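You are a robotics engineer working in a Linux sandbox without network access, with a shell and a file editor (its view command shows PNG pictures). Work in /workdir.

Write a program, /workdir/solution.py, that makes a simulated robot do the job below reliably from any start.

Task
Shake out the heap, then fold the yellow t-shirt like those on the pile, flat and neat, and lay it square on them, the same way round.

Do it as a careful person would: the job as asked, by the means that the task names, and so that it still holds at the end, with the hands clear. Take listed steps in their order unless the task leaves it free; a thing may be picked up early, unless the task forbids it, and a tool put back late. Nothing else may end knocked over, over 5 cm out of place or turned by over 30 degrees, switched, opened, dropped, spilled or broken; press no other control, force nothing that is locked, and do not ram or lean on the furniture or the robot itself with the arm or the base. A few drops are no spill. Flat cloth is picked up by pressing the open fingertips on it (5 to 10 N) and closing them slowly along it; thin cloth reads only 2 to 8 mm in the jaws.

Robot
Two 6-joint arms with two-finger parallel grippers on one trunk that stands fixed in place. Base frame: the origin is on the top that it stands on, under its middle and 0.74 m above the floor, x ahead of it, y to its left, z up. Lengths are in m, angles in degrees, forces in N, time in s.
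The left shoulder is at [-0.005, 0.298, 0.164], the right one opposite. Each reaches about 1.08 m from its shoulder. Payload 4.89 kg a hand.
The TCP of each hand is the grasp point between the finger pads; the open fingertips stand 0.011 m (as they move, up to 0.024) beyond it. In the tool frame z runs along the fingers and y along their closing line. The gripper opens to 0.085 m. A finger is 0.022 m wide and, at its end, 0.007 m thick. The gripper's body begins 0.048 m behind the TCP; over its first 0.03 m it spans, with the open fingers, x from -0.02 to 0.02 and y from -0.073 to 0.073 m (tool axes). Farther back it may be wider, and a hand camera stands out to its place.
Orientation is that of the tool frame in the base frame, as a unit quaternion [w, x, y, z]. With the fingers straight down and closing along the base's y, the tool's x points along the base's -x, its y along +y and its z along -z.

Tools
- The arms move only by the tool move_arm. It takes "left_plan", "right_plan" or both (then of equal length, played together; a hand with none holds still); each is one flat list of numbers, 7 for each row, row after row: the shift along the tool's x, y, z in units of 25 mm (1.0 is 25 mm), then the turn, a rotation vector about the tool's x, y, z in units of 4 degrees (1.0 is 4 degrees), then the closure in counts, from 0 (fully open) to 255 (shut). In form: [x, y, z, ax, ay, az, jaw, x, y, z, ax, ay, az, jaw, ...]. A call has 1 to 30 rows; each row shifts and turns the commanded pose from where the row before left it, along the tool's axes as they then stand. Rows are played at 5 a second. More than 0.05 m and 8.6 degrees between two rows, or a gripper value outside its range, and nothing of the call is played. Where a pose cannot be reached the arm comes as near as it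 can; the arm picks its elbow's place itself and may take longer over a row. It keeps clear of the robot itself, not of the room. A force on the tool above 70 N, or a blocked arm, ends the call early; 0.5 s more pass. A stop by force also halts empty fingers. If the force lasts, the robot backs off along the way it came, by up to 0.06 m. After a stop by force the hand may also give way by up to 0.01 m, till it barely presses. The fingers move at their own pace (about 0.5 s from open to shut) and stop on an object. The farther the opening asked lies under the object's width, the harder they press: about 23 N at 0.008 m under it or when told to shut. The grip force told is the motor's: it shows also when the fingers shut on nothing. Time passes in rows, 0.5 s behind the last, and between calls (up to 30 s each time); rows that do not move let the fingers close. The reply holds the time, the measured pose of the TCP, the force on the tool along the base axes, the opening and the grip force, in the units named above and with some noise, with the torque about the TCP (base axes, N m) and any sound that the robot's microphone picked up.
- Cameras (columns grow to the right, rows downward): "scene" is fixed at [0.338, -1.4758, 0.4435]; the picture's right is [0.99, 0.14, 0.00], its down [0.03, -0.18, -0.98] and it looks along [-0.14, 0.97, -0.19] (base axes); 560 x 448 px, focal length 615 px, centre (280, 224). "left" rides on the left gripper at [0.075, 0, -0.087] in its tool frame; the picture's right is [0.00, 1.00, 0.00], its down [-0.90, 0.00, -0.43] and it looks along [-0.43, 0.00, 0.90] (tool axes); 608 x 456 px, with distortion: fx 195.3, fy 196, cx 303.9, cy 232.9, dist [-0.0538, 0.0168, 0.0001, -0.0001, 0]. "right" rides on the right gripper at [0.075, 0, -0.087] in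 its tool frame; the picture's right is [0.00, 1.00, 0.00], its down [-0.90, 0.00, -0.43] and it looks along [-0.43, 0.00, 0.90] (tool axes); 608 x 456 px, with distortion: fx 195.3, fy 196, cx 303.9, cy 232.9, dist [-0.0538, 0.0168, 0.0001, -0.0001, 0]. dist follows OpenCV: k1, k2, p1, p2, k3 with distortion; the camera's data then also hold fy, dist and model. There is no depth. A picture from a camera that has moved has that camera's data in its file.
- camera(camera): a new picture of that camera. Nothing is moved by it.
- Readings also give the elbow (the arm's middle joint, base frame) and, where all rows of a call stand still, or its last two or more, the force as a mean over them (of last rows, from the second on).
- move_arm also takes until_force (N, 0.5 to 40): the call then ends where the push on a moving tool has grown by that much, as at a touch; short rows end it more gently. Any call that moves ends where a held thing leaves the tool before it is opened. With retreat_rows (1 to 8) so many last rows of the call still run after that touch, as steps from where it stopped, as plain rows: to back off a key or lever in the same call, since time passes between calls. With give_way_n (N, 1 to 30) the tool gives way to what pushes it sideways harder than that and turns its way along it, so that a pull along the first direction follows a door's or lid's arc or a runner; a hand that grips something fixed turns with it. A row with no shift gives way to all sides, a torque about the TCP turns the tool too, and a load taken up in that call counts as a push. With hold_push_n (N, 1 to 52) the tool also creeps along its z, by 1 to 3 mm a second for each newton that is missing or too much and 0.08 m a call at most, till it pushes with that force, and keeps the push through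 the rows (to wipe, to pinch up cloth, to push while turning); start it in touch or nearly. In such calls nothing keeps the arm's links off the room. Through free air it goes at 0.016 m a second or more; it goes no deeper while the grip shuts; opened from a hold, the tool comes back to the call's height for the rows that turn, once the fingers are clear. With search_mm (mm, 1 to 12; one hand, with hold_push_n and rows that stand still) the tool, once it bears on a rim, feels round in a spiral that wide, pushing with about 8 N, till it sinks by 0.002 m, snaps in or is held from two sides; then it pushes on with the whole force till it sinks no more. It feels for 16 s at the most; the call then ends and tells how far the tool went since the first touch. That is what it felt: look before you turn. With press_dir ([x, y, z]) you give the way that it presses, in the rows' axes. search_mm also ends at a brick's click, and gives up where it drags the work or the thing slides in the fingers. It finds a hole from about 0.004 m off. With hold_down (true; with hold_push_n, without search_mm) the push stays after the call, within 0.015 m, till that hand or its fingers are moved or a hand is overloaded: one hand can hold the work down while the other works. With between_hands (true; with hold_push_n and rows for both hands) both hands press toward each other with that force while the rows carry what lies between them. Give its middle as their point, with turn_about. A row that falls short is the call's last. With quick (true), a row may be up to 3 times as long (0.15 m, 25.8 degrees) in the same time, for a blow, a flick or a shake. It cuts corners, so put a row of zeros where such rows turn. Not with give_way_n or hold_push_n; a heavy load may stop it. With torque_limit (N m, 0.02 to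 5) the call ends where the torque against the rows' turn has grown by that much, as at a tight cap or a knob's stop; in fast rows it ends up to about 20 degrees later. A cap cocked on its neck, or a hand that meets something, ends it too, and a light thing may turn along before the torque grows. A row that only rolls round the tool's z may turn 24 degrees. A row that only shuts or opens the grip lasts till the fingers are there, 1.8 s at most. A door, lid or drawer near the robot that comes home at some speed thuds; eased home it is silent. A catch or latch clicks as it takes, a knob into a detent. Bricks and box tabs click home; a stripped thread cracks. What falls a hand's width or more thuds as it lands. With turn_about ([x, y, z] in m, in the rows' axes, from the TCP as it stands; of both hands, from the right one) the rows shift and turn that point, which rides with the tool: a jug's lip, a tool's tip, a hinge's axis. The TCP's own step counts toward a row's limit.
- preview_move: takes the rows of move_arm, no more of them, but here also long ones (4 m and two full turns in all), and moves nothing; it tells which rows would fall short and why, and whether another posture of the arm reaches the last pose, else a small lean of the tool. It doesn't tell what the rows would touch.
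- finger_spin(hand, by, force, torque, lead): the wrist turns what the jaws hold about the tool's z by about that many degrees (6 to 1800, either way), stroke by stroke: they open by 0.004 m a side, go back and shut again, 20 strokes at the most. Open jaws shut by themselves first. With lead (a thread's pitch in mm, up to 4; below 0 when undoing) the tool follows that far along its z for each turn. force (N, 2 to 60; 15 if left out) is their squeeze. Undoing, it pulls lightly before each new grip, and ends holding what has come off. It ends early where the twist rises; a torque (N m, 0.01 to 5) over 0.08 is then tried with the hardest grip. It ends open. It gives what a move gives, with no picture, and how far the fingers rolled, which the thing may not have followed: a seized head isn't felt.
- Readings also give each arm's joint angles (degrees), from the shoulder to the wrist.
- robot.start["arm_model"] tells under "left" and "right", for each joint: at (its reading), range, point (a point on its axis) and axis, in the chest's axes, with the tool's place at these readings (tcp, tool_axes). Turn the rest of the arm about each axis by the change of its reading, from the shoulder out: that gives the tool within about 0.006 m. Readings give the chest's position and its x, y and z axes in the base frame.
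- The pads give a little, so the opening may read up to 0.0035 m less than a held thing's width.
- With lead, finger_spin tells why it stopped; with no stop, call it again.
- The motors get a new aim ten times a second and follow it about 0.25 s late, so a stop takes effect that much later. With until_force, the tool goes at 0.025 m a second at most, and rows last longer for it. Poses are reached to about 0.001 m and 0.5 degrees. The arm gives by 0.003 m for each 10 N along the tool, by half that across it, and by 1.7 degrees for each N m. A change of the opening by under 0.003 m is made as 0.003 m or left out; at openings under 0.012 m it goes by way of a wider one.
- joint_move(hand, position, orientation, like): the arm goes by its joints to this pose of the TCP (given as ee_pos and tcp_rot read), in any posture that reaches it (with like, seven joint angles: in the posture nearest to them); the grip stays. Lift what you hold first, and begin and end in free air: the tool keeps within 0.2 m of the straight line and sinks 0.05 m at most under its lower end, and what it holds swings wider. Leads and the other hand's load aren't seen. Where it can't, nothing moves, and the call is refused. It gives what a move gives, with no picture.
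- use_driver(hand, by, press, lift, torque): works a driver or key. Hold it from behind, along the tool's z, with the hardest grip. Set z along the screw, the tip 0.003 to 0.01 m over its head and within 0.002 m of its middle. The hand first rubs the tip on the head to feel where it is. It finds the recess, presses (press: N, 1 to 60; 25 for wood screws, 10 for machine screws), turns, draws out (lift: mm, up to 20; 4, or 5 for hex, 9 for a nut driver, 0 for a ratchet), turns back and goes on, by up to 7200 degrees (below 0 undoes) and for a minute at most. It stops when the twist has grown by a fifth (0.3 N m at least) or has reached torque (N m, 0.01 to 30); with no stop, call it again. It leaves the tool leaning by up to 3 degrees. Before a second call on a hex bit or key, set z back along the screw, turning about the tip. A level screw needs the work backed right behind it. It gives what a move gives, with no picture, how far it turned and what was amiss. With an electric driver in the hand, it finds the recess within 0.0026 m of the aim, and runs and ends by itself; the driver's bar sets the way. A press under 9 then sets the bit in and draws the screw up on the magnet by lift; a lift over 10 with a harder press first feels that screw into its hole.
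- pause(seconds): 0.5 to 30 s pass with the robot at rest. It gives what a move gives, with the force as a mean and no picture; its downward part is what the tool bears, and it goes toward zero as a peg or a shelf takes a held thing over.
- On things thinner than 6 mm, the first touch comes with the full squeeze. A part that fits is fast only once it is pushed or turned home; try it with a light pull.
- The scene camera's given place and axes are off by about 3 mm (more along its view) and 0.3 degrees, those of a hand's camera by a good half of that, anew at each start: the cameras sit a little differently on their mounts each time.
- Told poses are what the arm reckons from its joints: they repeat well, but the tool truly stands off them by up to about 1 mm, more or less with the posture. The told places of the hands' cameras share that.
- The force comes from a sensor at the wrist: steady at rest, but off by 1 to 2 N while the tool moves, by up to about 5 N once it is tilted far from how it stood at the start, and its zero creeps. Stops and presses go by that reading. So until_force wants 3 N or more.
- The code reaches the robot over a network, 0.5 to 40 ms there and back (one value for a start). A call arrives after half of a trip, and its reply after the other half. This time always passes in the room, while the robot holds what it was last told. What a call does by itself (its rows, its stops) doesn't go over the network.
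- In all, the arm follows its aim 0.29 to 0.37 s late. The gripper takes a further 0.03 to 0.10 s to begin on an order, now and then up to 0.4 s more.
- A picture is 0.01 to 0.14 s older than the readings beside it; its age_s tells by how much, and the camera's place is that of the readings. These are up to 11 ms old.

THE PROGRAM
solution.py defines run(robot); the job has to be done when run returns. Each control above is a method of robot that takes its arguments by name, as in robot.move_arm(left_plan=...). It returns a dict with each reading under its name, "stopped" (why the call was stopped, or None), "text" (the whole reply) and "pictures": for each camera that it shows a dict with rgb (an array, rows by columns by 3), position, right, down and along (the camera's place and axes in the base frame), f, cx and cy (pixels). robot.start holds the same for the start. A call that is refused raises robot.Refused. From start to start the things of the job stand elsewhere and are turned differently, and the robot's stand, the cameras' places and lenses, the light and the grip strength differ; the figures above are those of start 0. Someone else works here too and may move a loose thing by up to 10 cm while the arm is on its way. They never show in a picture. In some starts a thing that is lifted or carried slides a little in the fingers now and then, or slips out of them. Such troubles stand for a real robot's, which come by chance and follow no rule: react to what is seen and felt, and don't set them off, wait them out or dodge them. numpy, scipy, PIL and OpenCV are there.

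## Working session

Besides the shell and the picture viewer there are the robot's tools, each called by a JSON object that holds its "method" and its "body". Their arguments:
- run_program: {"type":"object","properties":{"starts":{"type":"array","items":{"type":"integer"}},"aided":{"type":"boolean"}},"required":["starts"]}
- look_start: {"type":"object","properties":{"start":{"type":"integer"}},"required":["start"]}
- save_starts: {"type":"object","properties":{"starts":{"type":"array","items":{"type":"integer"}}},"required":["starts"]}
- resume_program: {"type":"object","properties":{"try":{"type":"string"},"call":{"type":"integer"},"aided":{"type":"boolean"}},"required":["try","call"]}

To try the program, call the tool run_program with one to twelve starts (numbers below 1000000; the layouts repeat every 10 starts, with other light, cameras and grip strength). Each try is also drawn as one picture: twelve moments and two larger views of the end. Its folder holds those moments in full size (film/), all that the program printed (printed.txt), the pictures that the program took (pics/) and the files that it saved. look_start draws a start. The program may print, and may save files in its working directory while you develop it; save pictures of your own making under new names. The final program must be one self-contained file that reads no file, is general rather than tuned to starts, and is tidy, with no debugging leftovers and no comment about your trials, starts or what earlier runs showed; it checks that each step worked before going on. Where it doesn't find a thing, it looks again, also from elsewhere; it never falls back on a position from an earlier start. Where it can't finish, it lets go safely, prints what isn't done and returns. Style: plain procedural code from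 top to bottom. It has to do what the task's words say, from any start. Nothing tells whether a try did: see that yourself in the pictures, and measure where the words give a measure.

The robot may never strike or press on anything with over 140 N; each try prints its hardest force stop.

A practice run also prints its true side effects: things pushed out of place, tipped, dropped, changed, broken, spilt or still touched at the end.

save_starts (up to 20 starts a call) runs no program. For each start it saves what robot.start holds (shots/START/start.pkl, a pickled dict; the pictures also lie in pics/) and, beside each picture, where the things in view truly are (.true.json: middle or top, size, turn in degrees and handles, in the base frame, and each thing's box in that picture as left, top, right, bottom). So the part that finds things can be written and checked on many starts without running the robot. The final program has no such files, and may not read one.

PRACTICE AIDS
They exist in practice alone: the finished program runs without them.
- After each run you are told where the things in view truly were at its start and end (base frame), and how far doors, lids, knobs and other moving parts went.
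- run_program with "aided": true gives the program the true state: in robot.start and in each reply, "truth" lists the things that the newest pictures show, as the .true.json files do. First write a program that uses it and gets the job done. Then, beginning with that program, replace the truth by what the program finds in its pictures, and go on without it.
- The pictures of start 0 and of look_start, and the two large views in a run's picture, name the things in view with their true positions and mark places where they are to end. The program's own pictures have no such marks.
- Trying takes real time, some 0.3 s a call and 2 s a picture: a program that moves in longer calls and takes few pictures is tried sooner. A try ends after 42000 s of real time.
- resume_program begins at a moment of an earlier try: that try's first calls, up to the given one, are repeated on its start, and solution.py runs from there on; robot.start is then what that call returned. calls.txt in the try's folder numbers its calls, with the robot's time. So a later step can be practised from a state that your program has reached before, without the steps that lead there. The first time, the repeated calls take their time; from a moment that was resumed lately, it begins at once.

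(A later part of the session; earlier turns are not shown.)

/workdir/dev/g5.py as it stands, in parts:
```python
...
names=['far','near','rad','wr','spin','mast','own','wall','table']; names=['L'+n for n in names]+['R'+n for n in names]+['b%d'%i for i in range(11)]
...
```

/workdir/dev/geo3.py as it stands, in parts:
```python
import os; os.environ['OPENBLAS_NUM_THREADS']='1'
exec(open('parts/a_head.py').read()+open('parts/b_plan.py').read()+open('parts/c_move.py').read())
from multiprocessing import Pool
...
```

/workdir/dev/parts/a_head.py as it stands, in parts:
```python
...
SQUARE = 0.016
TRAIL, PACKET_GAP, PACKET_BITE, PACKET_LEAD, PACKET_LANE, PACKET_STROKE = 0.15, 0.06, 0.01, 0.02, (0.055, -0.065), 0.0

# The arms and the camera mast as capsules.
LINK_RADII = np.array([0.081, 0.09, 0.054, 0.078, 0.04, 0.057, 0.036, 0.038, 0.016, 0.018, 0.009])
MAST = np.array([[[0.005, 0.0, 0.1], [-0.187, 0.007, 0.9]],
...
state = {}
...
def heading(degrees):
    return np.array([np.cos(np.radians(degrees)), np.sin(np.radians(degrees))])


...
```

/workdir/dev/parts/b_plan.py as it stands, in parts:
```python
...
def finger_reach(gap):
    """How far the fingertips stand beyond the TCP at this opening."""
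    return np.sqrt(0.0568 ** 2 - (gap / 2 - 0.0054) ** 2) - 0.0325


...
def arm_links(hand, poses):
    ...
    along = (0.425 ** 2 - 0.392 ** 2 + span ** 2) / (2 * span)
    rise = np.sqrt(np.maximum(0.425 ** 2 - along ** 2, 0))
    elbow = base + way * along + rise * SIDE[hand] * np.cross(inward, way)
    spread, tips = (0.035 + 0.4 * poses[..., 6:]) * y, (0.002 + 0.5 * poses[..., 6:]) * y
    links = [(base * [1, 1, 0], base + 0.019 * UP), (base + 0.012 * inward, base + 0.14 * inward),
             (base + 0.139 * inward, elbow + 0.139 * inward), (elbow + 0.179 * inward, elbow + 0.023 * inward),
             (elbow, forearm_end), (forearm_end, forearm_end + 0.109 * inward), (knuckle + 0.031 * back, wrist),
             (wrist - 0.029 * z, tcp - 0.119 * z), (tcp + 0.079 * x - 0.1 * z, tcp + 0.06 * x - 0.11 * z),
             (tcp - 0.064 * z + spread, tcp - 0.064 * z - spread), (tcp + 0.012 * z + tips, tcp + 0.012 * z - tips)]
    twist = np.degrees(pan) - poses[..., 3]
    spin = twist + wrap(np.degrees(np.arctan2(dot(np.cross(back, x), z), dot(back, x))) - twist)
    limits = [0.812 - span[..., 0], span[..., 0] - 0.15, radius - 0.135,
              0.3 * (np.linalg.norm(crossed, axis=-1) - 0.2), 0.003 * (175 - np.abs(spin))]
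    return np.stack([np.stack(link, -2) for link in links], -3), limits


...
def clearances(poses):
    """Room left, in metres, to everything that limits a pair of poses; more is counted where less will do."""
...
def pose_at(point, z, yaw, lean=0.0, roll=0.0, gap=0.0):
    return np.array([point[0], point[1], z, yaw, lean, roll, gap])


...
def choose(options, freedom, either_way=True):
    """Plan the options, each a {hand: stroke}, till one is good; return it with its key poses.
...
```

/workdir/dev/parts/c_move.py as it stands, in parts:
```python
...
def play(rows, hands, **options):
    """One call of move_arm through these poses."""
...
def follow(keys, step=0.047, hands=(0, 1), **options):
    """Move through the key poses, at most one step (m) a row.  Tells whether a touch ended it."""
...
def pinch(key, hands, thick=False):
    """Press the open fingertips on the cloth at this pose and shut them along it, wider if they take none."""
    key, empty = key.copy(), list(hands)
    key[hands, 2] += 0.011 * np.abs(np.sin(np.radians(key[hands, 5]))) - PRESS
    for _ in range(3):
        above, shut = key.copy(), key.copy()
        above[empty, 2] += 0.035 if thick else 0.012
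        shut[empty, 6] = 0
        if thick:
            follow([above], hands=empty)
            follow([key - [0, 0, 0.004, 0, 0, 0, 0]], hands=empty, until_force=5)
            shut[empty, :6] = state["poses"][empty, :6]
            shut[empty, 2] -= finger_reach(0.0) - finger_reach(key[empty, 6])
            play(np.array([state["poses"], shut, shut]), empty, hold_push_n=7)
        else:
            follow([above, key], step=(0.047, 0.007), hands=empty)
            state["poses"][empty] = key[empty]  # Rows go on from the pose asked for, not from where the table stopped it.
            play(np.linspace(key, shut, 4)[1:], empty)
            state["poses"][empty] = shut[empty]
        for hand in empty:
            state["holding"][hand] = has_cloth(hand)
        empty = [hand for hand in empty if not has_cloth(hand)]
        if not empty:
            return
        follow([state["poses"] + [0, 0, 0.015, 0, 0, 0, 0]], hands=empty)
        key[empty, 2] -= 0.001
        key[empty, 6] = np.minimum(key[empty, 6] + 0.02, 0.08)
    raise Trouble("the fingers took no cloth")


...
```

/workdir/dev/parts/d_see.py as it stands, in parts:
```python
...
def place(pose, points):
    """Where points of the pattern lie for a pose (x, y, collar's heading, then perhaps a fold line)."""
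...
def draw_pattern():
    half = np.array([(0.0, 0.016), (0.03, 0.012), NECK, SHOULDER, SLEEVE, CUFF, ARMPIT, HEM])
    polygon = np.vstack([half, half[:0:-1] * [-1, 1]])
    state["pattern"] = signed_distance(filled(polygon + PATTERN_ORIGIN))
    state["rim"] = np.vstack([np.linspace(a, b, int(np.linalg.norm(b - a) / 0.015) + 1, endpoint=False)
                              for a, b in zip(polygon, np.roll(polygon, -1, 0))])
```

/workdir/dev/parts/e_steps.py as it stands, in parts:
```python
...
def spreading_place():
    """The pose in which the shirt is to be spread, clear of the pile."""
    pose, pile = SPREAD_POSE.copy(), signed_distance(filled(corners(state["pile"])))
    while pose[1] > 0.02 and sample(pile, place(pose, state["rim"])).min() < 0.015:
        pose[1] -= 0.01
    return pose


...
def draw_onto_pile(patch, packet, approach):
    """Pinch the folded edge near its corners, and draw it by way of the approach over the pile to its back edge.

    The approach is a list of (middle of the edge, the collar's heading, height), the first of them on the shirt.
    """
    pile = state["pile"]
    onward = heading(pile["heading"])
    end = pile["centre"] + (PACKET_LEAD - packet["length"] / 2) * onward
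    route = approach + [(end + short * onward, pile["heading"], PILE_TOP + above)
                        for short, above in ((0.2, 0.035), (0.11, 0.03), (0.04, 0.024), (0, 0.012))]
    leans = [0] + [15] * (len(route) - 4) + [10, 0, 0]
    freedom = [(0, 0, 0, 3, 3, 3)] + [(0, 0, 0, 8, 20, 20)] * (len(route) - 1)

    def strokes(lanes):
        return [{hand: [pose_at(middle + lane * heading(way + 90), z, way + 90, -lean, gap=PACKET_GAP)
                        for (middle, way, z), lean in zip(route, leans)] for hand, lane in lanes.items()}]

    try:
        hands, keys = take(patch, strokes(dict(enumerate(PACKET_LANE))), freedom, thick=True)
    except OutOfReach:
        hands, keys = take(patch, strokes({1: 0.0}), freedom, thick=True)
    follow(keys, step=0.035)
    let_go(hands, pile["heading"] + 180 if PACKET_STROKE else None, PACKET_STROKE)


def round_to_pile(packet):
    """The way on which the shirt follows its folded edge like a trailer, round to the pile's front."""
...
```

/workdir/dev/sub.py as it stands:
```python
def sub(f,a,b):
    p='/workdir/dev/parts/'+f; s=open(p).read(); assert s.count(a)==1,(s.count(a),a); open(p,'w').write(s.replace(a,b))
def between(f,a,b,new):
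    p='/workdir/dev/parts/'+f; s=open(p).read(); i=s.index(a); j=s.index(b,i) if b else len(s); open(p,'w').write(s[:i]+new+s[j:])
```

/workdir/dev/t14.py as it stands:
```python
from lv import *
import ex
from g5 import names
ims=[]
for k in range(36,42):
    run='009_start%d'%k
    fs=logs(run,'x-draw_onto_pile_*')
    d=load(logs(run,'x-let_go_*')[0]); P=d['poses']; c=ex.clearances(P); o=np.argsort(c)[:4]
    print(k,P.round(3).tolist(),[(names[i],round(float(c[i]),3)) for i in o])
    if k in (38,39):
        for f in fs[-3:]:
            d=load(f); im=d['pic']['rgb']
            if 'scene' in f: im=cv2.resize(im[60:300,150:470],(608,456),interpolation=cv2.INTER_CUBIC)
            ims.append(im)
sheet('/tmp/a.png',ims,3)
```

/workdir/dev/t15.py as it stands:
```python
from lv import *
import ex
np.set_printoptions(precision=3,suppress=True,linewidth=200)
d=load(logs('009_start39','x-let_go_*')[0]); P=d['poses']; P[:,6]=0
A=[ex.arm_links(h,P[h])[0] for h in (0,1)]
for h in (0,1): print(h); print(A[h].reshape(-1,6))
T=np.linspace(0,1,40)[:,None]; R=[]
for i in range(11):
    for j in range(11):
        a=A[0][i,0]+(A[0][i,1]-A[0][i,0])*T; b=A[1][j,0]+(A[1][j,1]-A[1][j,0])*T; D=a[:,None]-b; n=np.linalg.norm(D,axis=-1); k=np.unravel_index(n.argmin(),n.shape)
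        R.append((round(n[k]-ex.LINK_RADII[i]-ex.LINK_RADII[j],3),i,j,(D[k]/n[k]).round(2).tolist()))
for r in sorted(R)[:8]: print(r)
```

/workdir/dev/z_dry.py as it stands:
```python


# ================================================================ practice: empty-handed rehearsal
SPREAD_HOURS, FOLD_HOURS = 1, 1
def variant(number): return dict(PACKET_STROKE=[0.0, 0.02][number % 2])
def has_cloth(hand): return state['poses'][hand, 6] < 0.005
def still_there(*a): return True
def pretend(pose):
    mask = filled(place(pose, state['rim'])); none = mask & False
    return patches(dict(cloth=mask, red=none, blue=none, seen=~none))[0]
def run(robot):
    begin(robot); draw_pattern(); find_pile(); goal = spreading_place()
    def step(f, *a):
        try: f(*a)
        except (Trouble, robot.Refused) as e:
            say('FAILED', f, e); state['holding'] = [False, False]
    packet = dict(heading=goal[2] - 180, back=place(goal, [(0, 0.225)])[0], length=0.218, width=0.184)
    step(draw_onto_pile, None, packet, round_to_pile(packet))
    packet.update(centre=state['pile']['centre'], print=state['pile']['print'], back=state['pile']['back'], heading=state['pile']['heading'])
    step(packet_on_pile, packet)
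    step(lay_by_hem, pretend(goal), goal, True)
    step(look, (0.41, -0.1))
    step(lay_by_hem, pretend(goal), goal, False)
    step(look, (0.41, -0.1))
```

View /tmp/a.png

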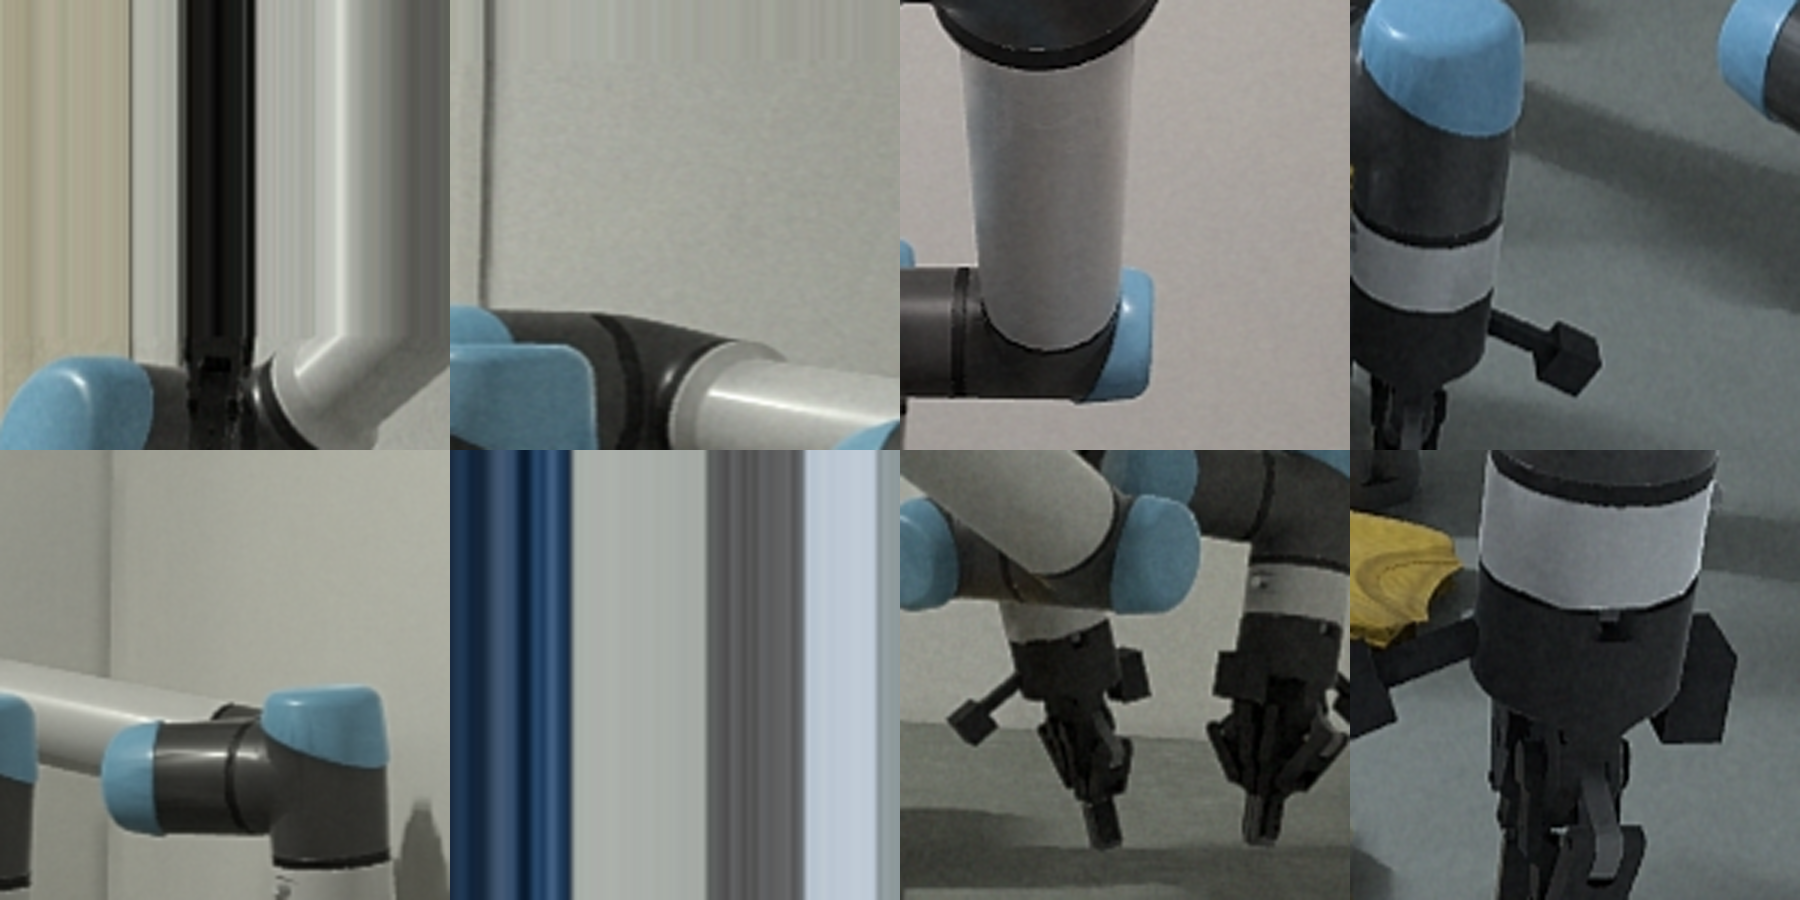

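```bash
cd /workdir/dev; cat > /tmp/ed.py <<'EOF'
from sub import *
sub('a_head.py','0.038, 0.016, 0.018, 0.009])','0.038, 0.016, 0.024, 0.018, 0.009])')
sub('b_plan.py','''             (tcp - 0.064 * z + spread,''','''             (tcp - 0.048 * x - 0.093 * z + 0.012 * y, tcp - 0.048 * x - 0.093 * z - 0.012 * y),
             (tcp - 0.064 * z + spread,''')
EOF
python - < /tmp/ed.py; sed -i 's/range(11)/range(12)/' g5.py t15.py; python t15.py | tail -8; python t14.py; cat > t10.py <<'EOF'
from ex import *
import ex
from g5 import piles,names
draw_pattern()
def attempt(f,*a):
    got=[]
    def take(shirt,options,freedom,thick=False):
        t=time.time(); res=[]; P=ex.plan
        def plan(*a,**k): r=P(*a,**k); res.append((round(float(r[1]),3),round(r[2]))); return r
        ex.plan=plan
        try: o,keys=choose(options,freedom)
        except OutOfReach: keys=None
        ex.plan=P; got.append((keys,res,time.time()-t)); raise KeyError
    ex.take=take
    try: f(*a)
    except KeyError: pass
    return got[0]
def fresh(p):
    state.update(holding=[False,False],poses=np.zeros((2,7)),lays=[],setbacks=0,pile=dict(centre=p[:2]+0.004*heading(p[2]),heading=p[2],length=0.213,width=0.177,back=p[:2]-0.102*heading(p[2])))
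def one(p):
    fresh(p); g=spreading_place(); pk=dict(heading=g[2]-180,back=place(g,[(0,0.225)])[0],length=0.218,width=0.184); s=str(p)
    for lane in ((0.055,-0.065),(0.065,-0.065),(0.072,-0.072),(0.072,-0.05),(0.045,-0.072)):
        ex.PACKET_LANE=lane; keys,res,dt=attempt(draw_onto_pile,None,pk,round_to_pile(pk)); s+='\n   %s %s %.1fs'%(lane,min(res,key=lambda r:r[1]),dt)
        if keys is not None: s+=' last %s %s'%(keys[-1,:,3:6].round().ravel(),names[clearances(keys[-1]).argmin()])
    print(s,flush=True)
if __name__=='__main__': Pool(2).map(one,list(piles))
EOF
python t10.py
```

```text
(np.float64(-0.023), 9, 9, [-0.43, 0.37, -0.82])
(np.float64(-0.001), 7, 9, [-0.67, 0.72, 0.19])
(np.float64(0.015), 9, 7, [-0.52, 0.67, -0.53])
(np.float64(0.016), 9, 10, [-0.33, 0.94, 0.13])
(np.float64(0.03), 10, 9, [-0.34, 0.82, -0.46])
(np.float64(0.034), 7, 7, [-0.66, 0.74, 0.09])
(np.float64(0.04), 6, 7, [-0.83, 0.55, 0.12])
(np.float64(0.042), 7, 6, [-0.86, 0.51, 0.04])
36 [[0.038, 0.265, 0.056, -94.467, 4.998, 24.724, 0.016], [0.031, 0.142, 0.053, 87.025, 9.001, -19.786, 0.016]] [('b7', 0.003), ('b9', 0.003), ('Lown', 0.036), ('Rmast', 0.037)]
37 [[0.019, 0.251, 0.054, -75.3, 9.162, 21.748, 0.016], [0.049, 0.135, 0.054, 104.928, 5.682, -15.103, 0.016]] [('b9', -0.004), ('b7', -0.0), ('Lown', 0.038), ('b6', 0.039)]
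38 [[0.115, 0.263, 0.063, -104.515, -18.097, 19.298, 0.016], [0.075, 0.148, 0.064, 66.571, -8.302, -5.54, 0.016]] [('b9', 0.003), ('b7', 0.01), ('Rmast', 0.015), ('b10', 0.023)]
39 [[0.014, 0.224, 0.052, -69.788, 10.456, 10.805, 0.016], [0.053, 0.111, 0.057, 109.024, 5.089, -4.965, 0.016]] [('b9', -0.017), ('b7', 0.005), ('b10', 0.036), ('Lown', 0.042)]
40 [[0.081, 0.251, 0.056, -101.481, -6.415, 16.969, 0.016], [0.051, 0.133, 0.054, 76.544, 6.876, -14.935, 0.016]] [('b9', -0.006), ('b7', 0.01), ('Rmast', 0.035), ('b6', 0.042)]
41 [[0.024, 0.248, 0.053, -91.68, 8.518, 19.31, 0.016], [0.02, 0.129, 0.054, 87.821, 10.303, -10.556, 0.016]] [('b9', -0.007), ('b7', -0.001), ('b10', 0.034), ('Rmast', 0.037)]
[ 0.09   0.182 -5.   ]
   (0.055, -0.065) (0.027, 50) 2.8s last [-98.  16.  14.  88.  28. -20.] Rmast
   (0.065, -0.065) (0.029, 34) 2.7s last [-98.  15.  18.  88.  27. -19.] Rmast
   (0.072, -0.072) (0.032, 18) 2.2s last [-98.  12.  22.  88.  28. -18.] Rmast
   (0.072, -0.05) (0.027, 54) 2.4s last [-105.   16.   21.   87.   23.  -17.] b9
   (0.045, -0.072) (0.026, 81) 3.1s last [-94.  19.   8.  89.  27. -20.] Rmast
[ 0.099  0.179 13.   ]
   (0.055, -0.065) (0.027, 55) 3.1s last [-77.  10.   2. 101.   4. -27.] Rmast
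   (0.065, -0.065) (0.03, 39) 2.6s last [-77.  11.   7. 101.   4. -26.] Rmast
   (0.072, -0.072) (0.03, 21) 2.8s last [-76.  11.  10. 101.   3. -22.] Rmast
   (0.072, -0.05) (0.028, 62) 2.7s last [-77.  11.   9. 103.   5. -32.] b9
   (0.045, -0.072) (0.023, 103) 3.7s last [-78.  12.  -0. 100.   5. -26.] Rmast
[ 0.097  0.211 12.   ]
   (0.055, -0.065) (0.027, 66) 2.9s last [-82.  13.  16. 102.   8. -35.] b9
   (0.065, -0.065) (0.03, 42) 3.1s last [-81.  12.  20. 104.   3. -33.] b9
   (0.072, -0.072) (0.032, 24) 3.0s last [-83.  14.  21. 104.   4. -25.] Lown
   (0.072, -0.05) (0.027, 58) 3.2s last [-79.   3.  29. 107.   2. -44.] b7
   (0.045, -0.072) (0.026, 58) 3.0s last [-80.  10.  14. 102.   9. -37.] b9
[ 0.109  0.188 -3.   ]
   (0.055, -0.065) (0.027, 52) 2.4s last [-96.  14.  17.  89.  22. -29.] Lown
   (0.065, -0.065) (0.029, 34) 2.9s last [-96.  15.  21.  88.  20. -26.] b9
   (0.072, -0.072) (0.032, 19) 3.7s last [-96.   9.  25.  89.  19. -25.] b9
   (0.072, -0.05) (0.028, 62) 3.1s last [-99.  10.  24.  91.  18. -35.] Rmast
   (0.045, -0.072) (0.026, 56) 2.7s last [-95.  15.  13.  89.  22. -29.] b9
[ 0.117  0.197 18.   ]
   (0.055, -0.065) (0.027, 58) 2.7s last [-70.  10.   9. 108.   7. -32.] b9
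   (0.065, -0.065) (0.03, 47) 2.6s last [-74.  12.  12. 108.   6. -29.] Lown
   (0.072, -0.072) (0.032, 22) 2.6s last [-72.   6.  20. 108.   6. -27.] b9
   (0.072, -0.05) (0.027, 55) 2.8s last [-73.  10.  17. 108.   3. -37.] b9
   (0.045, -0.072) (0.027, 60) 2.6s last [-70.   9.   6. 108.  10. -31.] Lown
[0.123 0.176 9.   ]
   (0.055, -0.065) (0.027, 50) 2.4s last [-80.  15.   4.  97.  10. -27.] Rmast
   (0.065, -0.065) (0.03, 36) 2.6s last [-80.  15.   8.  97.   3. -26.] Rmast
   (0.072, -0.072) (0.032, 23) 2.8s last [-82.  16.  11.  98.   0. -22.] Rmast
   (0.072, -0.05) (0.027, 70) 2.8s last [-79.  15.  10. 100.   2. -32.] Lown
   (0.045, -0.072) (0.026, 58) 3.0s last [-80.  12.   3.  97.  18. -26.] b9
[ 0.122  0.216 14.   ]
   (0.055, -0.065) (0.028, 60) 2.6s last [-79.  13.  19. 104.  12. -35.] b9
   (0.065, -0.065) (0.03, 47) 3.0s last [-77.   7.  26. 105.  -4. -37.] b9
   (0.072, -0.072) (0.028, 57) 2.9s last [100.   4. -30. 103.  -7. -38.] Lown
   (0.072, -0.05) (0.027, 89) 2.9s last [-74.   5.  28. 103.  -7. -43.] Lown
   (0.045, -0.072) (0.026, 66) 2.9s last [-77.   9.  17. 104.   3. -40.] b9
[ 0.123  0.204 -3.   ]
   (0.055, -0.065) (0.028, 62) 2.9s last [-96.  11.  25.  91.  15. -38.] b9
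   (0.065, -0.065) (0.03, 43) 2.7s last [-87. -29.  37.  94.  10. -36.] Rmast
   (0.072, -0.072) (0.031, 32) 2.6s last [-88. -25.  39.  97.  -0. -27.] Rmast
   (0.072, -0.05) (0.021, 103) 2.6s last [-81. -26.  42.  86.   4. -32.] Rmast
   (0.045, -0.072) (0.026, 68) 2.6s last [-97.  13.  21.  89.  17. -36.] b9
[  0.125   0.206 -17.   ]
   (0.055, -0.065) (0.03, 70) 2.1s last [ 83.  42. -40. 237. -20.  16.] Rmast
   (0.065, -0.065) (0.029, 50) 1.9s last [-103.    2.   34.   83.   28.  -45.] Rmast
   (0.072, -0.072) (0.032, 23) 2.0s last [-108.   14.   39.   78.   26.  -25.] Lown
   (0.072, -0.05) (0.027, 57) 2.0s last [-112.    3.   36.   82.   28.  -45.] Lown
   (0.045, -0.072) (0.028, 65) 2.1s last [-108.    9.   28.   83.   29.  -38.] Rmast
[  0.148   0.191 -21.   ]
   (0.055, -0.065) (0.027, 53) 3.0s last [-116.    4.   26.   76.   27.  -39.] b9
   (0.065, -0.065) (0.019, 67) 2.4s
   (0.072, -0.072) (0.027, 27) 2.3s last [-107.  -28.   31.   76.    9.  -25.] Rmast
   (0.072, -0.05) (0.026, 54) 1.9s last [-109.    8.   31.   78.   19.  -41.] b7
   (0.045, -0.072) (0.03, 81) 1.9s last [ 82.  36. -24. 237. -15.  17.] b7
[  0.13    0.205 -17.   ]
   (0.055, -0.065) (0.027, 55) 2.3s last [-109.    9.   31.   82.   24.  -38.] Rmast
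   (0.065, -0.065) (0.025, 67) 2.3s last [-102.    1.   33.   89.   22.  -48.] Rmast
   (0.072, -0.072) (0.032, 24) 2.2s last [-107.   12.   38.   80.   26.  -31.] Rmast
   (0.072, -0.05) (0.027, 59) 2.3s last [-110.    5.   36.   81.   23.  -46.] Rmast
   (0.045, -0.072) (0.026, 62) 2.1s last [-109.    7.   27.   83.   27.  -39.] b9
[  0.151   0.176 -15.   ]
   (0.055, -0.065) (0.026, 53) 1.9s last [-104.    1.   16.   78.   23.  -38.] b9
   (0.065, -0.065) (0.029, 37) 1.9s last [-105.    2.   19.   78.   21.  -35.] Lown
   (0.072, -0.072) (0.032, 18) 1.9s last [-105.    4.   22.   78.   18.  -28.] b9
   (0.072, -0.05) (0.027, 69) 2.0s last [-97. -27.  26.  78.   5. -27.] b9
   (0.045, -0.072) (0.026, 56) 2.3s last [-104.   -0.   13.   79.   23.  -38.] b9
[  0.085   0.22  -20.   ]
   (0.055, -0.065) (-0.003, 401) 1.8s
   (0.065, -0.065) (-0.01, 508) 2.0s
   (0.072, -0.072) (-0.007, 524) 1.9s
   (0.072, -0.05) (-0.009, 665) 1.9s
   (0.045, -0.072) (0.016, 265) 1.9s
[ 0.085  0.17  20.   ]
   (0.055, -0.065) (0.027, 55) 2.9s last [-70.   9.  -4. 103.  25. -14.] Rmast
   (0.065, -0.065) (0.03, 40) 2.7s last [-70.   9.  -1. 102.  24. -11.] Rmast
   (0.072, -0.072) (0.032, 23) 2.9s last [-70.   6.   7. 107.  38.  -4.] Rmast
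   (0.072, -0.05) (0.027, 55) 2.9s last [-70.  11.  -3. 106.   0. -21.] Rmast
   (0.045, -0.072) (0.028, 62) 3.2s last [-71.   7.   1. 106.  40.  -7.] Rmast
```

```bash
cd /workdir/dev; cat > /tmp/ed.py <<'EOF'
from sub import *
sub('a_head.py','0.016, 0.024, 0.018, 0.009])','0.016, 0.018, 0.018, 0.009])')
sub('b_plan.py','(tcp - 0.048 * x - 0.093 * z + 0.012 * y, tcp - 0.048 * x - 0.093 * z - 0.012 * y)','(tcp - 0.042 * x - 0.093 * z + 0.01 * y, tcp - 0.042 * x - 0.093 * z - 0.01 * y)')
EOF
python - < /tmp/ed.py; python t14.py | cut -c110-; sed -i 's/for lane in (.*):/for lane in ((0.072,-0.072),(0.055,-0.072),(0.072,-0.055),(0.04,-0.072)):/' t10.py; python t10.py
```

```text
]] [('b7', 0.015), ('b9', 0.02), ('Lown', 0.036), ('Rmast', 0.037)]
] [('b7', 0.012), ('b9', 0.012), ('Lown', 0.038), ('b6', 0.039)]
16]] [('Rmast', 0.015), ('b9', 0.019), ('b7', 0.022), ('b10', 0.034)]
6]] [('b9', 0.002), ('b7', 0.017), ('Lown', 0.042), ('b6', 0.046)]
16]] [('b9', 0.013), ('b7', 0.022), ('Rmast', 0.035), ('b6', 0.042)]
 [('b9', 0.009), ('b7', 0.011), ('Rmast', 0.037), ('Lown', 0.038)]
[ 0.09   0.182 -5.   ]
   (0.072, -0.072) (0.033, 8) 2.2s last [-96.   9.  23.  88.  25. -11.] Rmast
   (0.055, -0.072) (0.033, 12) 2.2s last [-96.  10.  16.  88.  26. -14.] Rmast
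   (0.072, -0.055) (0.032, 13) 2.2s last [-97.  11.  22.  87.  23. -16.] Rmast
   (0.04, -0.072) (0.031, 24) 2.4s last [-95.  11.  10.  88.  27. -15.] Rmast
[ 0.099  0.179 13.   ]
   (0.072, -0.072) (0.035, 11) 2.9s last [-76.   8.  12. 104.   1. -12.] Rmast
   (0.055, -0.072) (0.033, 13) 2.6s last [-76.   5.   8. 103.   2. -18.] Rmast
   (0.072, -0.055) (0.033, 14) 2.6s last [-76.   7.  13. 103.   4. -21.] b9
   (0.04, -0.072) (0.031, 27) 2.7s last [-76.   4.   2. 102.   2. -20.] Rmast
[ 0.097  0.211 12.   ]
   (0.072, -0.072) (0.034, 13) 2.7s last [-83.  13.  22. 103.   1. -18.] Lown
   (0.055, -0.072) (0.033, 16) 2.6s last [-79.   9.  18. 102.   9. -23.] b9
   (0.072, -0.055) (0.032, 27) 2.6s last [-82.  12.  23. 103.   1. -27.] Lown
   (0.04, -0.072) (0.031, 27) 2.6s last [-79.   8.  14. 102.   7. -28.] b9
[ 0.109  0.188 -3.   ]
   (0.072, -0.072) (0.034, 9) 2.3s last [-94.   9.  25.  88.  15. -16.] Lown
   (0.055, -0.072) (0.032, 16) 2.4s last [-93.  10.  19.  88.  16. -20.] b9
   (0.072, -0.055) (0.032, 18) 2.4s last [-94.   9.  25.  89.  15. -24.] Lown
   (0.04, -0.072) (0.031, 24) 2.5s last [-93.  12.  12.  88.  17. -23.] b9
[ 0.117  0.197 18.   ]
   (0.072, -0.072) (0.035, 11) 2.6s last [-72.   7.  19. 109.   6. -16.] b9
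   (0.055, -0.072) (0.033, 16) 2.6s last [-70.   7.  13. 108.   5. -21.] b9
   (0.072, -0.055) (0.032, 19) 2.8s last [-73.   9.  17. 108.   7. -23.] b9
   (0.04, -0.072) (0.031, 28) 2.8s last [-70.   5.   8. 108.   4. -25.] b9
[0.123 0.176 9.   ]
   (0.072, -0.072) (0.034, 11) 2.8s last [-81.   5.  17.  99.   1. -16.] b9
   (0.055, -0.072) (0.033, 13) 2.7s last [-80.   5.  11.  99.   2. -19.] b9
   (0.072, -0.055) (0.032, 14) 2.6s last [-80.   9.  15.  99.   1. -22.] b9
   (0.04, -0.072) (0.031, 25) 2.6s last [-80.   7.   4.  98.   1. -21.] Rmast
[ 0.123  0.204 -3.   ]
   (0.072, -0.072) (0.031, 19) 2.6s last [-96.   9.  31.  90.   9. -26.] Lown
   (0.055, -0.072) (0.032, 16) 2.5s last [-95.   9.  25.  87.  13. -25.] Lown
   (0.072, -0.055) (0.03, 41) 2.4s last [-88. -26.  39.  94.   2. -28.] Rmast
   (0.04, -0.072) (0.031, 27) 2.7s last [-94.  11.  19.  88.  14. -28.] b9
[ 0.122  0.216 14.   ]
   (0.072, -0.072) (0.028, 34) 2.8s last [-78.  11.  27. 105.   4. -23.] Lown
   (0.055, -0.072) (0.032, 19) 2.8s last [-76.  11.  20. 104.   9. -23.] b9
   (0.072, -0.055) (0.023, 55) 2.8s last [-75.  15.  25. 106. -10. -30.] Lown
   (0.04, -0.072) (0.031, 31) 2.9s last [-74.  11.  15. 104.   8. -29.] b9
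[  0.148   0.191 -21.   ]
   (0.072, -0.072) (0.026, 25) 1.7s last [-108.    5.   29.   72.   17.  -22.] b7
   (0.055, -0.072) (0.033, 13) 1.9s last [-110.    4.   25.   72.   23.  -25.] b9
   (0.072, -0.055) (0.032, 19) 2.0s last [-104.  -29.   32.   72.   10.  -23.] Lown
   (0.04, -0.072) (0.024, 47) 2.0s last [-106.   -6.   20.   78.   22.  -31.] b9
[  0.125   0.206 -17.   ]
   (0.072, -0.072) (0.034, 12) 2.2s last [-105.   13.   39.   77.   29.  -20.] b7
   (0.055, -0.072) (0.033, 14) 1.9s last [-109.   13.   32.   74.   22.  -22.] Lown
   (0.072, -0.055) (0.028, 47) 2.0s last [-102.   20.   39.   85.   18.  -37.] Lown
   (0.04, -0.072) (0.017, 76) 1.9s
[  0.151   0.176 -15.   ]
   (0.072, -0.072) (0.034, 7) 2.4s last [-104.    3.   21.   76.   11.  -17.] Lown
   (0.055, -0.072) (0.033, 12) 1.9s last [-103.    1.   16.   76.   14.  -23.] b9
   (0.072, -0.055) (0.03, 17) 2.1s last [-103.    3.   21.   77.   12.  -26.] Lown
   (0.04, -0.072) (0.03, 23) 1.9s last [-103.   -1.   11.   77.   18.  -28.] b9
[  0.13    0.205 -17.   ]
   (0.072, -0.072) (0.03, 19) 2.2s last [-100.  -34.   42.   79.   11.  -11.] b7
   (0.055, -0.072) (0.019, 48) 2.2s
   (0.072, -0.055) (0.026, 48) 2.0s last [-94.   0.  33.  94.  11. -48.] Lown
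   (0.04, -0.072) (0.023, 53) 1.9s last [-96. -25.  29.  72.  15. -26.] Rmast
[  0.085   0.22  -20.   ]
   (0.072, -0.072) (-0.009, 356) 2.0s
   (0.055, -0.072) (-0.017, 389) 2.0s
   (0.072, -0.055) (-0.003, 443) 2.0s
   (0.04, -0.072) (-0.008, 318) 1.9s
[ 0.085  0.17  20.   ]
   (0.072, -0.072) (0.033, 13) 2.9s last [-69.   3.  10. 108.  34.   2.] Rmast
   (0.055, -0.072) (0.032, 19) 2.7s last [-69.   3.   5. 107.  35.  -0.] Rmast
   (0.072, -0.055) (0.033, 15) 2.7s last [-69.   5.   7. 108.  13. -16.] Rmast
   (0.04, -0.072) (0.031, 28) 2.9s last [-70.   3.   1. 106.  35.  -2.] Rmast
```

```bash
cd /workdir/dev; cat > /tmp/ed.py <<'EOF'
from sub import *
sub('a_head.py','TRAIL, PACKET_GAP, PACKET_BITE, PACKET_LEAD, PACKET_LANE, PACKET_STROKE = 0.15, 0.06, 0.01, 0.02, (0.055, -0.065), 0.0\n',
 'TRAIL, PACKET_GAP, PACKET_BITE, PACKET_LEAD, PACKET_STROKE = 0.15, 0.06, 0.01, 0.02, 0.0\nPACKET_LANES = [(0.072, -0.072), (0.055, -0.072), (0.072, -0.055)]\n')
between('e_steps.py','    def strokes(lanes):','    follow(keys, step=0.035)','''    def stroke(lane):
        return [pose_at(middle + lane * heading(way + 90), z, way + 90, -lean, gap=PACKET_GAP)
                for (middle, way, z), lean in zip(route, leans)]

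    try:
        hands, keys = take(patch, [{0: stroke(left), 1: stroke(right)} for left, right in PACKET_LANES], freedom, thick=True)
    except OutOfReach:
        hands, keys = take(patch, [{1: stroke(0.0)}], freedom, thick=True)
''')
sub('c_move.py','''            shut[empty, 2] -= finger_reach(0.0) - finger_reach(key[empty, 6])
            play(np.array([state["poses"], shut, shut]), empty, hold_push_n=7)
''','''            play(np.linspace(state["poses"], shut, 4)[[0, 0, 0, 1, 2, 3]], empty, hold_push_n=7)
''')
EOF
python - < /tmp/ed.py; cp -r parts /tmp/parts_011; sed -i 's/^    step(lay_by_hem.*$//; s/^    step(look.*$//' z_dry.py; ./build.sh z_dry.py; python t13.py 2>&1 | tail -40
```

```text
1216 ../solution.py
25 #78  draw_out opt 0 84:0 34:10 last [-90.   0. -10.  25.   0.   0.] 0.6s
25 #130  lay_sideways opt 0 34:0 -79:1600 -33:574 -78:2210 last [-78.  -7.  -2. -78. -10.   0.] 2.2s
25 #152  lay_by_hem opt 0 -154:7810 -158:6041 -35:573 34:4 last [-168.    0.   -0. -162.   -3.   -1.] 3.2s
25 #182  lay_by_hem opt 0 34:0 -35:627 34:0 -36:636 last [12. -0. -0. 12. -0.  1.] 3.0s
25 #234  FLAT
25 #212  lay_by_hem opt 0 34:0 -42:969 34:0 -41:738 last [12. -0. -0. 12. -0.  1.] 2.6s
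27 #100  draw_out opt 0 84:0 33:19 last [-90.   0. -10.  25.   0.   0.] 0.6s
27 #172  lay_sideways opt 0 34:0 -46:773 -16:299 -46:1084 last [-78.  -7.  -2. -78. -10.   0.] 2.5s
27 #202  lay_by_hem opt 0 34:0 -22:398 34:0 -22:401 last [12. -0. -0. 12. -0.  1.] 2.7s
27 #254  FLAT
27 #224  lay_by_hem opt 0 -155:7670 -158:6667 -42:671 34:4 last [-168.    0.    0. -162.   -3.   -1.] 2.9s
28 #78  draw_out opt 0 84:0 33:19 last [-90.   0. -10.  25.   0.   0.] 0.5s
28 #166  draw_out opt 0 84:0 33:21 last [-90.   0. -10.  25.   0.   0.] 0.6s
28 #248  lay_by_hem opt 0 -154:7843 -157:6733 -41:670 34:4 last [-168.    0.    0. -162.   -3.   -1.] 3.2s
28 #218  lay_by_hem opt 1 -176:104219 -179:109066 -90:7629 -67:2339 -111:3991 -116:3851 34:8 35:0 last [12.  0. -0. 12.  0. -1.] 6.7s
28 #278  lay_by_hem opt 0 34:0 -38:687 34:0 -38:717 last [12. -0. -0. 12. -0.  1.] 3.0s
28 #300  lay_by_hem opt 0 34:0 -30:536 34:0 -30:526 last [12. -0. -0. 12. -0.  1.] 2.8s
28 #322  lay_sideways opt 0 34:0 34:0 34:0 34:0 last [-78.  -7.  -2. -78. -10.   0.] 2.2s
28 #424  lay_by_hem opt 0 34:0 -51:1000 34:0 -49:1025 last [12. -0. -0. 12. -0.  1.] 3.0s
28 #394  lay_by_hem opt 1 -7:615 -9:753 -73:2177 -74:2329 -69:1867 -76:1731 34:8 35:1 last [13.  0.  0. 12.  0. -1.] 5.7s
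30 #100  lay_by_hem opt 0 34:0 -35:643 34:0 -39:823 last [12. -0. -0. 12. -0.  1.] 2.6s
30 #78  lay_by_hem opt 1 -176:104643 -179:109375 -94:7599 -71:6639 -108:3499 -115:3397 34:8 34:0 last [12.  0. -0. 12.  1. -1.] 6.6s
30 #276  lay_by_hem opt 0 34:0 -79:2473 34:0 -72:2139 last [12.  0.  0. 12. -0.  1.] 3.3s
30 #306  lay_by_hem opt 0 34:0 -27:489 34:0 -26:473 last [12. -0. -0. 12. -0.  1.] 2.7s
30 #328  lay_by_hem opt 0 34:0 -30:528 34:0 -31:535 last [12. -0. -0. 12. -0.  1.] 2.8s
31 #108  draw_out opt 0 36:0 34:4 last [-90.   0. -10.  25.   0.   0.] 0.5s
31 #78  lay_by_hem opt 0 34:0 -73:1961 34:0 -65:1648 last [12.  0.  0. 12. -0.  1.] 2.7s
31 #202  lay_by_hem opt 1 -176:103189 -179:109268 -79:6597 -63:5275 -106:4075 -118:4232 34:8 35:0 last [12.  0. -0. 12.  0. -1.] 6.0s
32 #56  lay_sideways opt 0 34:0 34:0 -37:624 -37:614 last [-78.  -7.  -2. -78. -10.   0.] 3.2s
32 #108  lay_sideways opt 0 32:1 32:1 32:1 32:1 last [-78.  -7.  -3. -78. -10.   0.] 2.7s
32 #86  lay_sideways opt 0 34:0 34:0 34:0 34:0 last [-78.  -7.  -2. -78. -10.   0.] 2.8s
33 #100  lay_sideways opt 0 34:0 34:0 30:152 30:153 last [-78.  -7.  -2. -78. -10.   0.] 2.3s
33 #122  lay_sideways opt 0 34:0 34:0 -3:164 -3:164 last [-78.  -7.  -2. -78. -10.   0.] 2.2s
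33 #144  lay_by_hem opt 0 34:0 -53:982 34:0 -49:967 last [12. -0. -0. 12. -0.  1.] 2.7s
34 #100  lay_by_hem opt 1 -176:103620 -179:108808 -82:6484 -48:2929 -103:3293 -110:3144 34:8 34:0 last [12.  0. -0. 12.  1. -1.] 6.4s
35 #78  lay_by_hem opt 1 -176:104953 -179:109855 -82:6683 -73:6263 -106:3613 -114:3359 34:8 34:0 last [12. -0.  0. 12.  1. -1.] 6.5s
```

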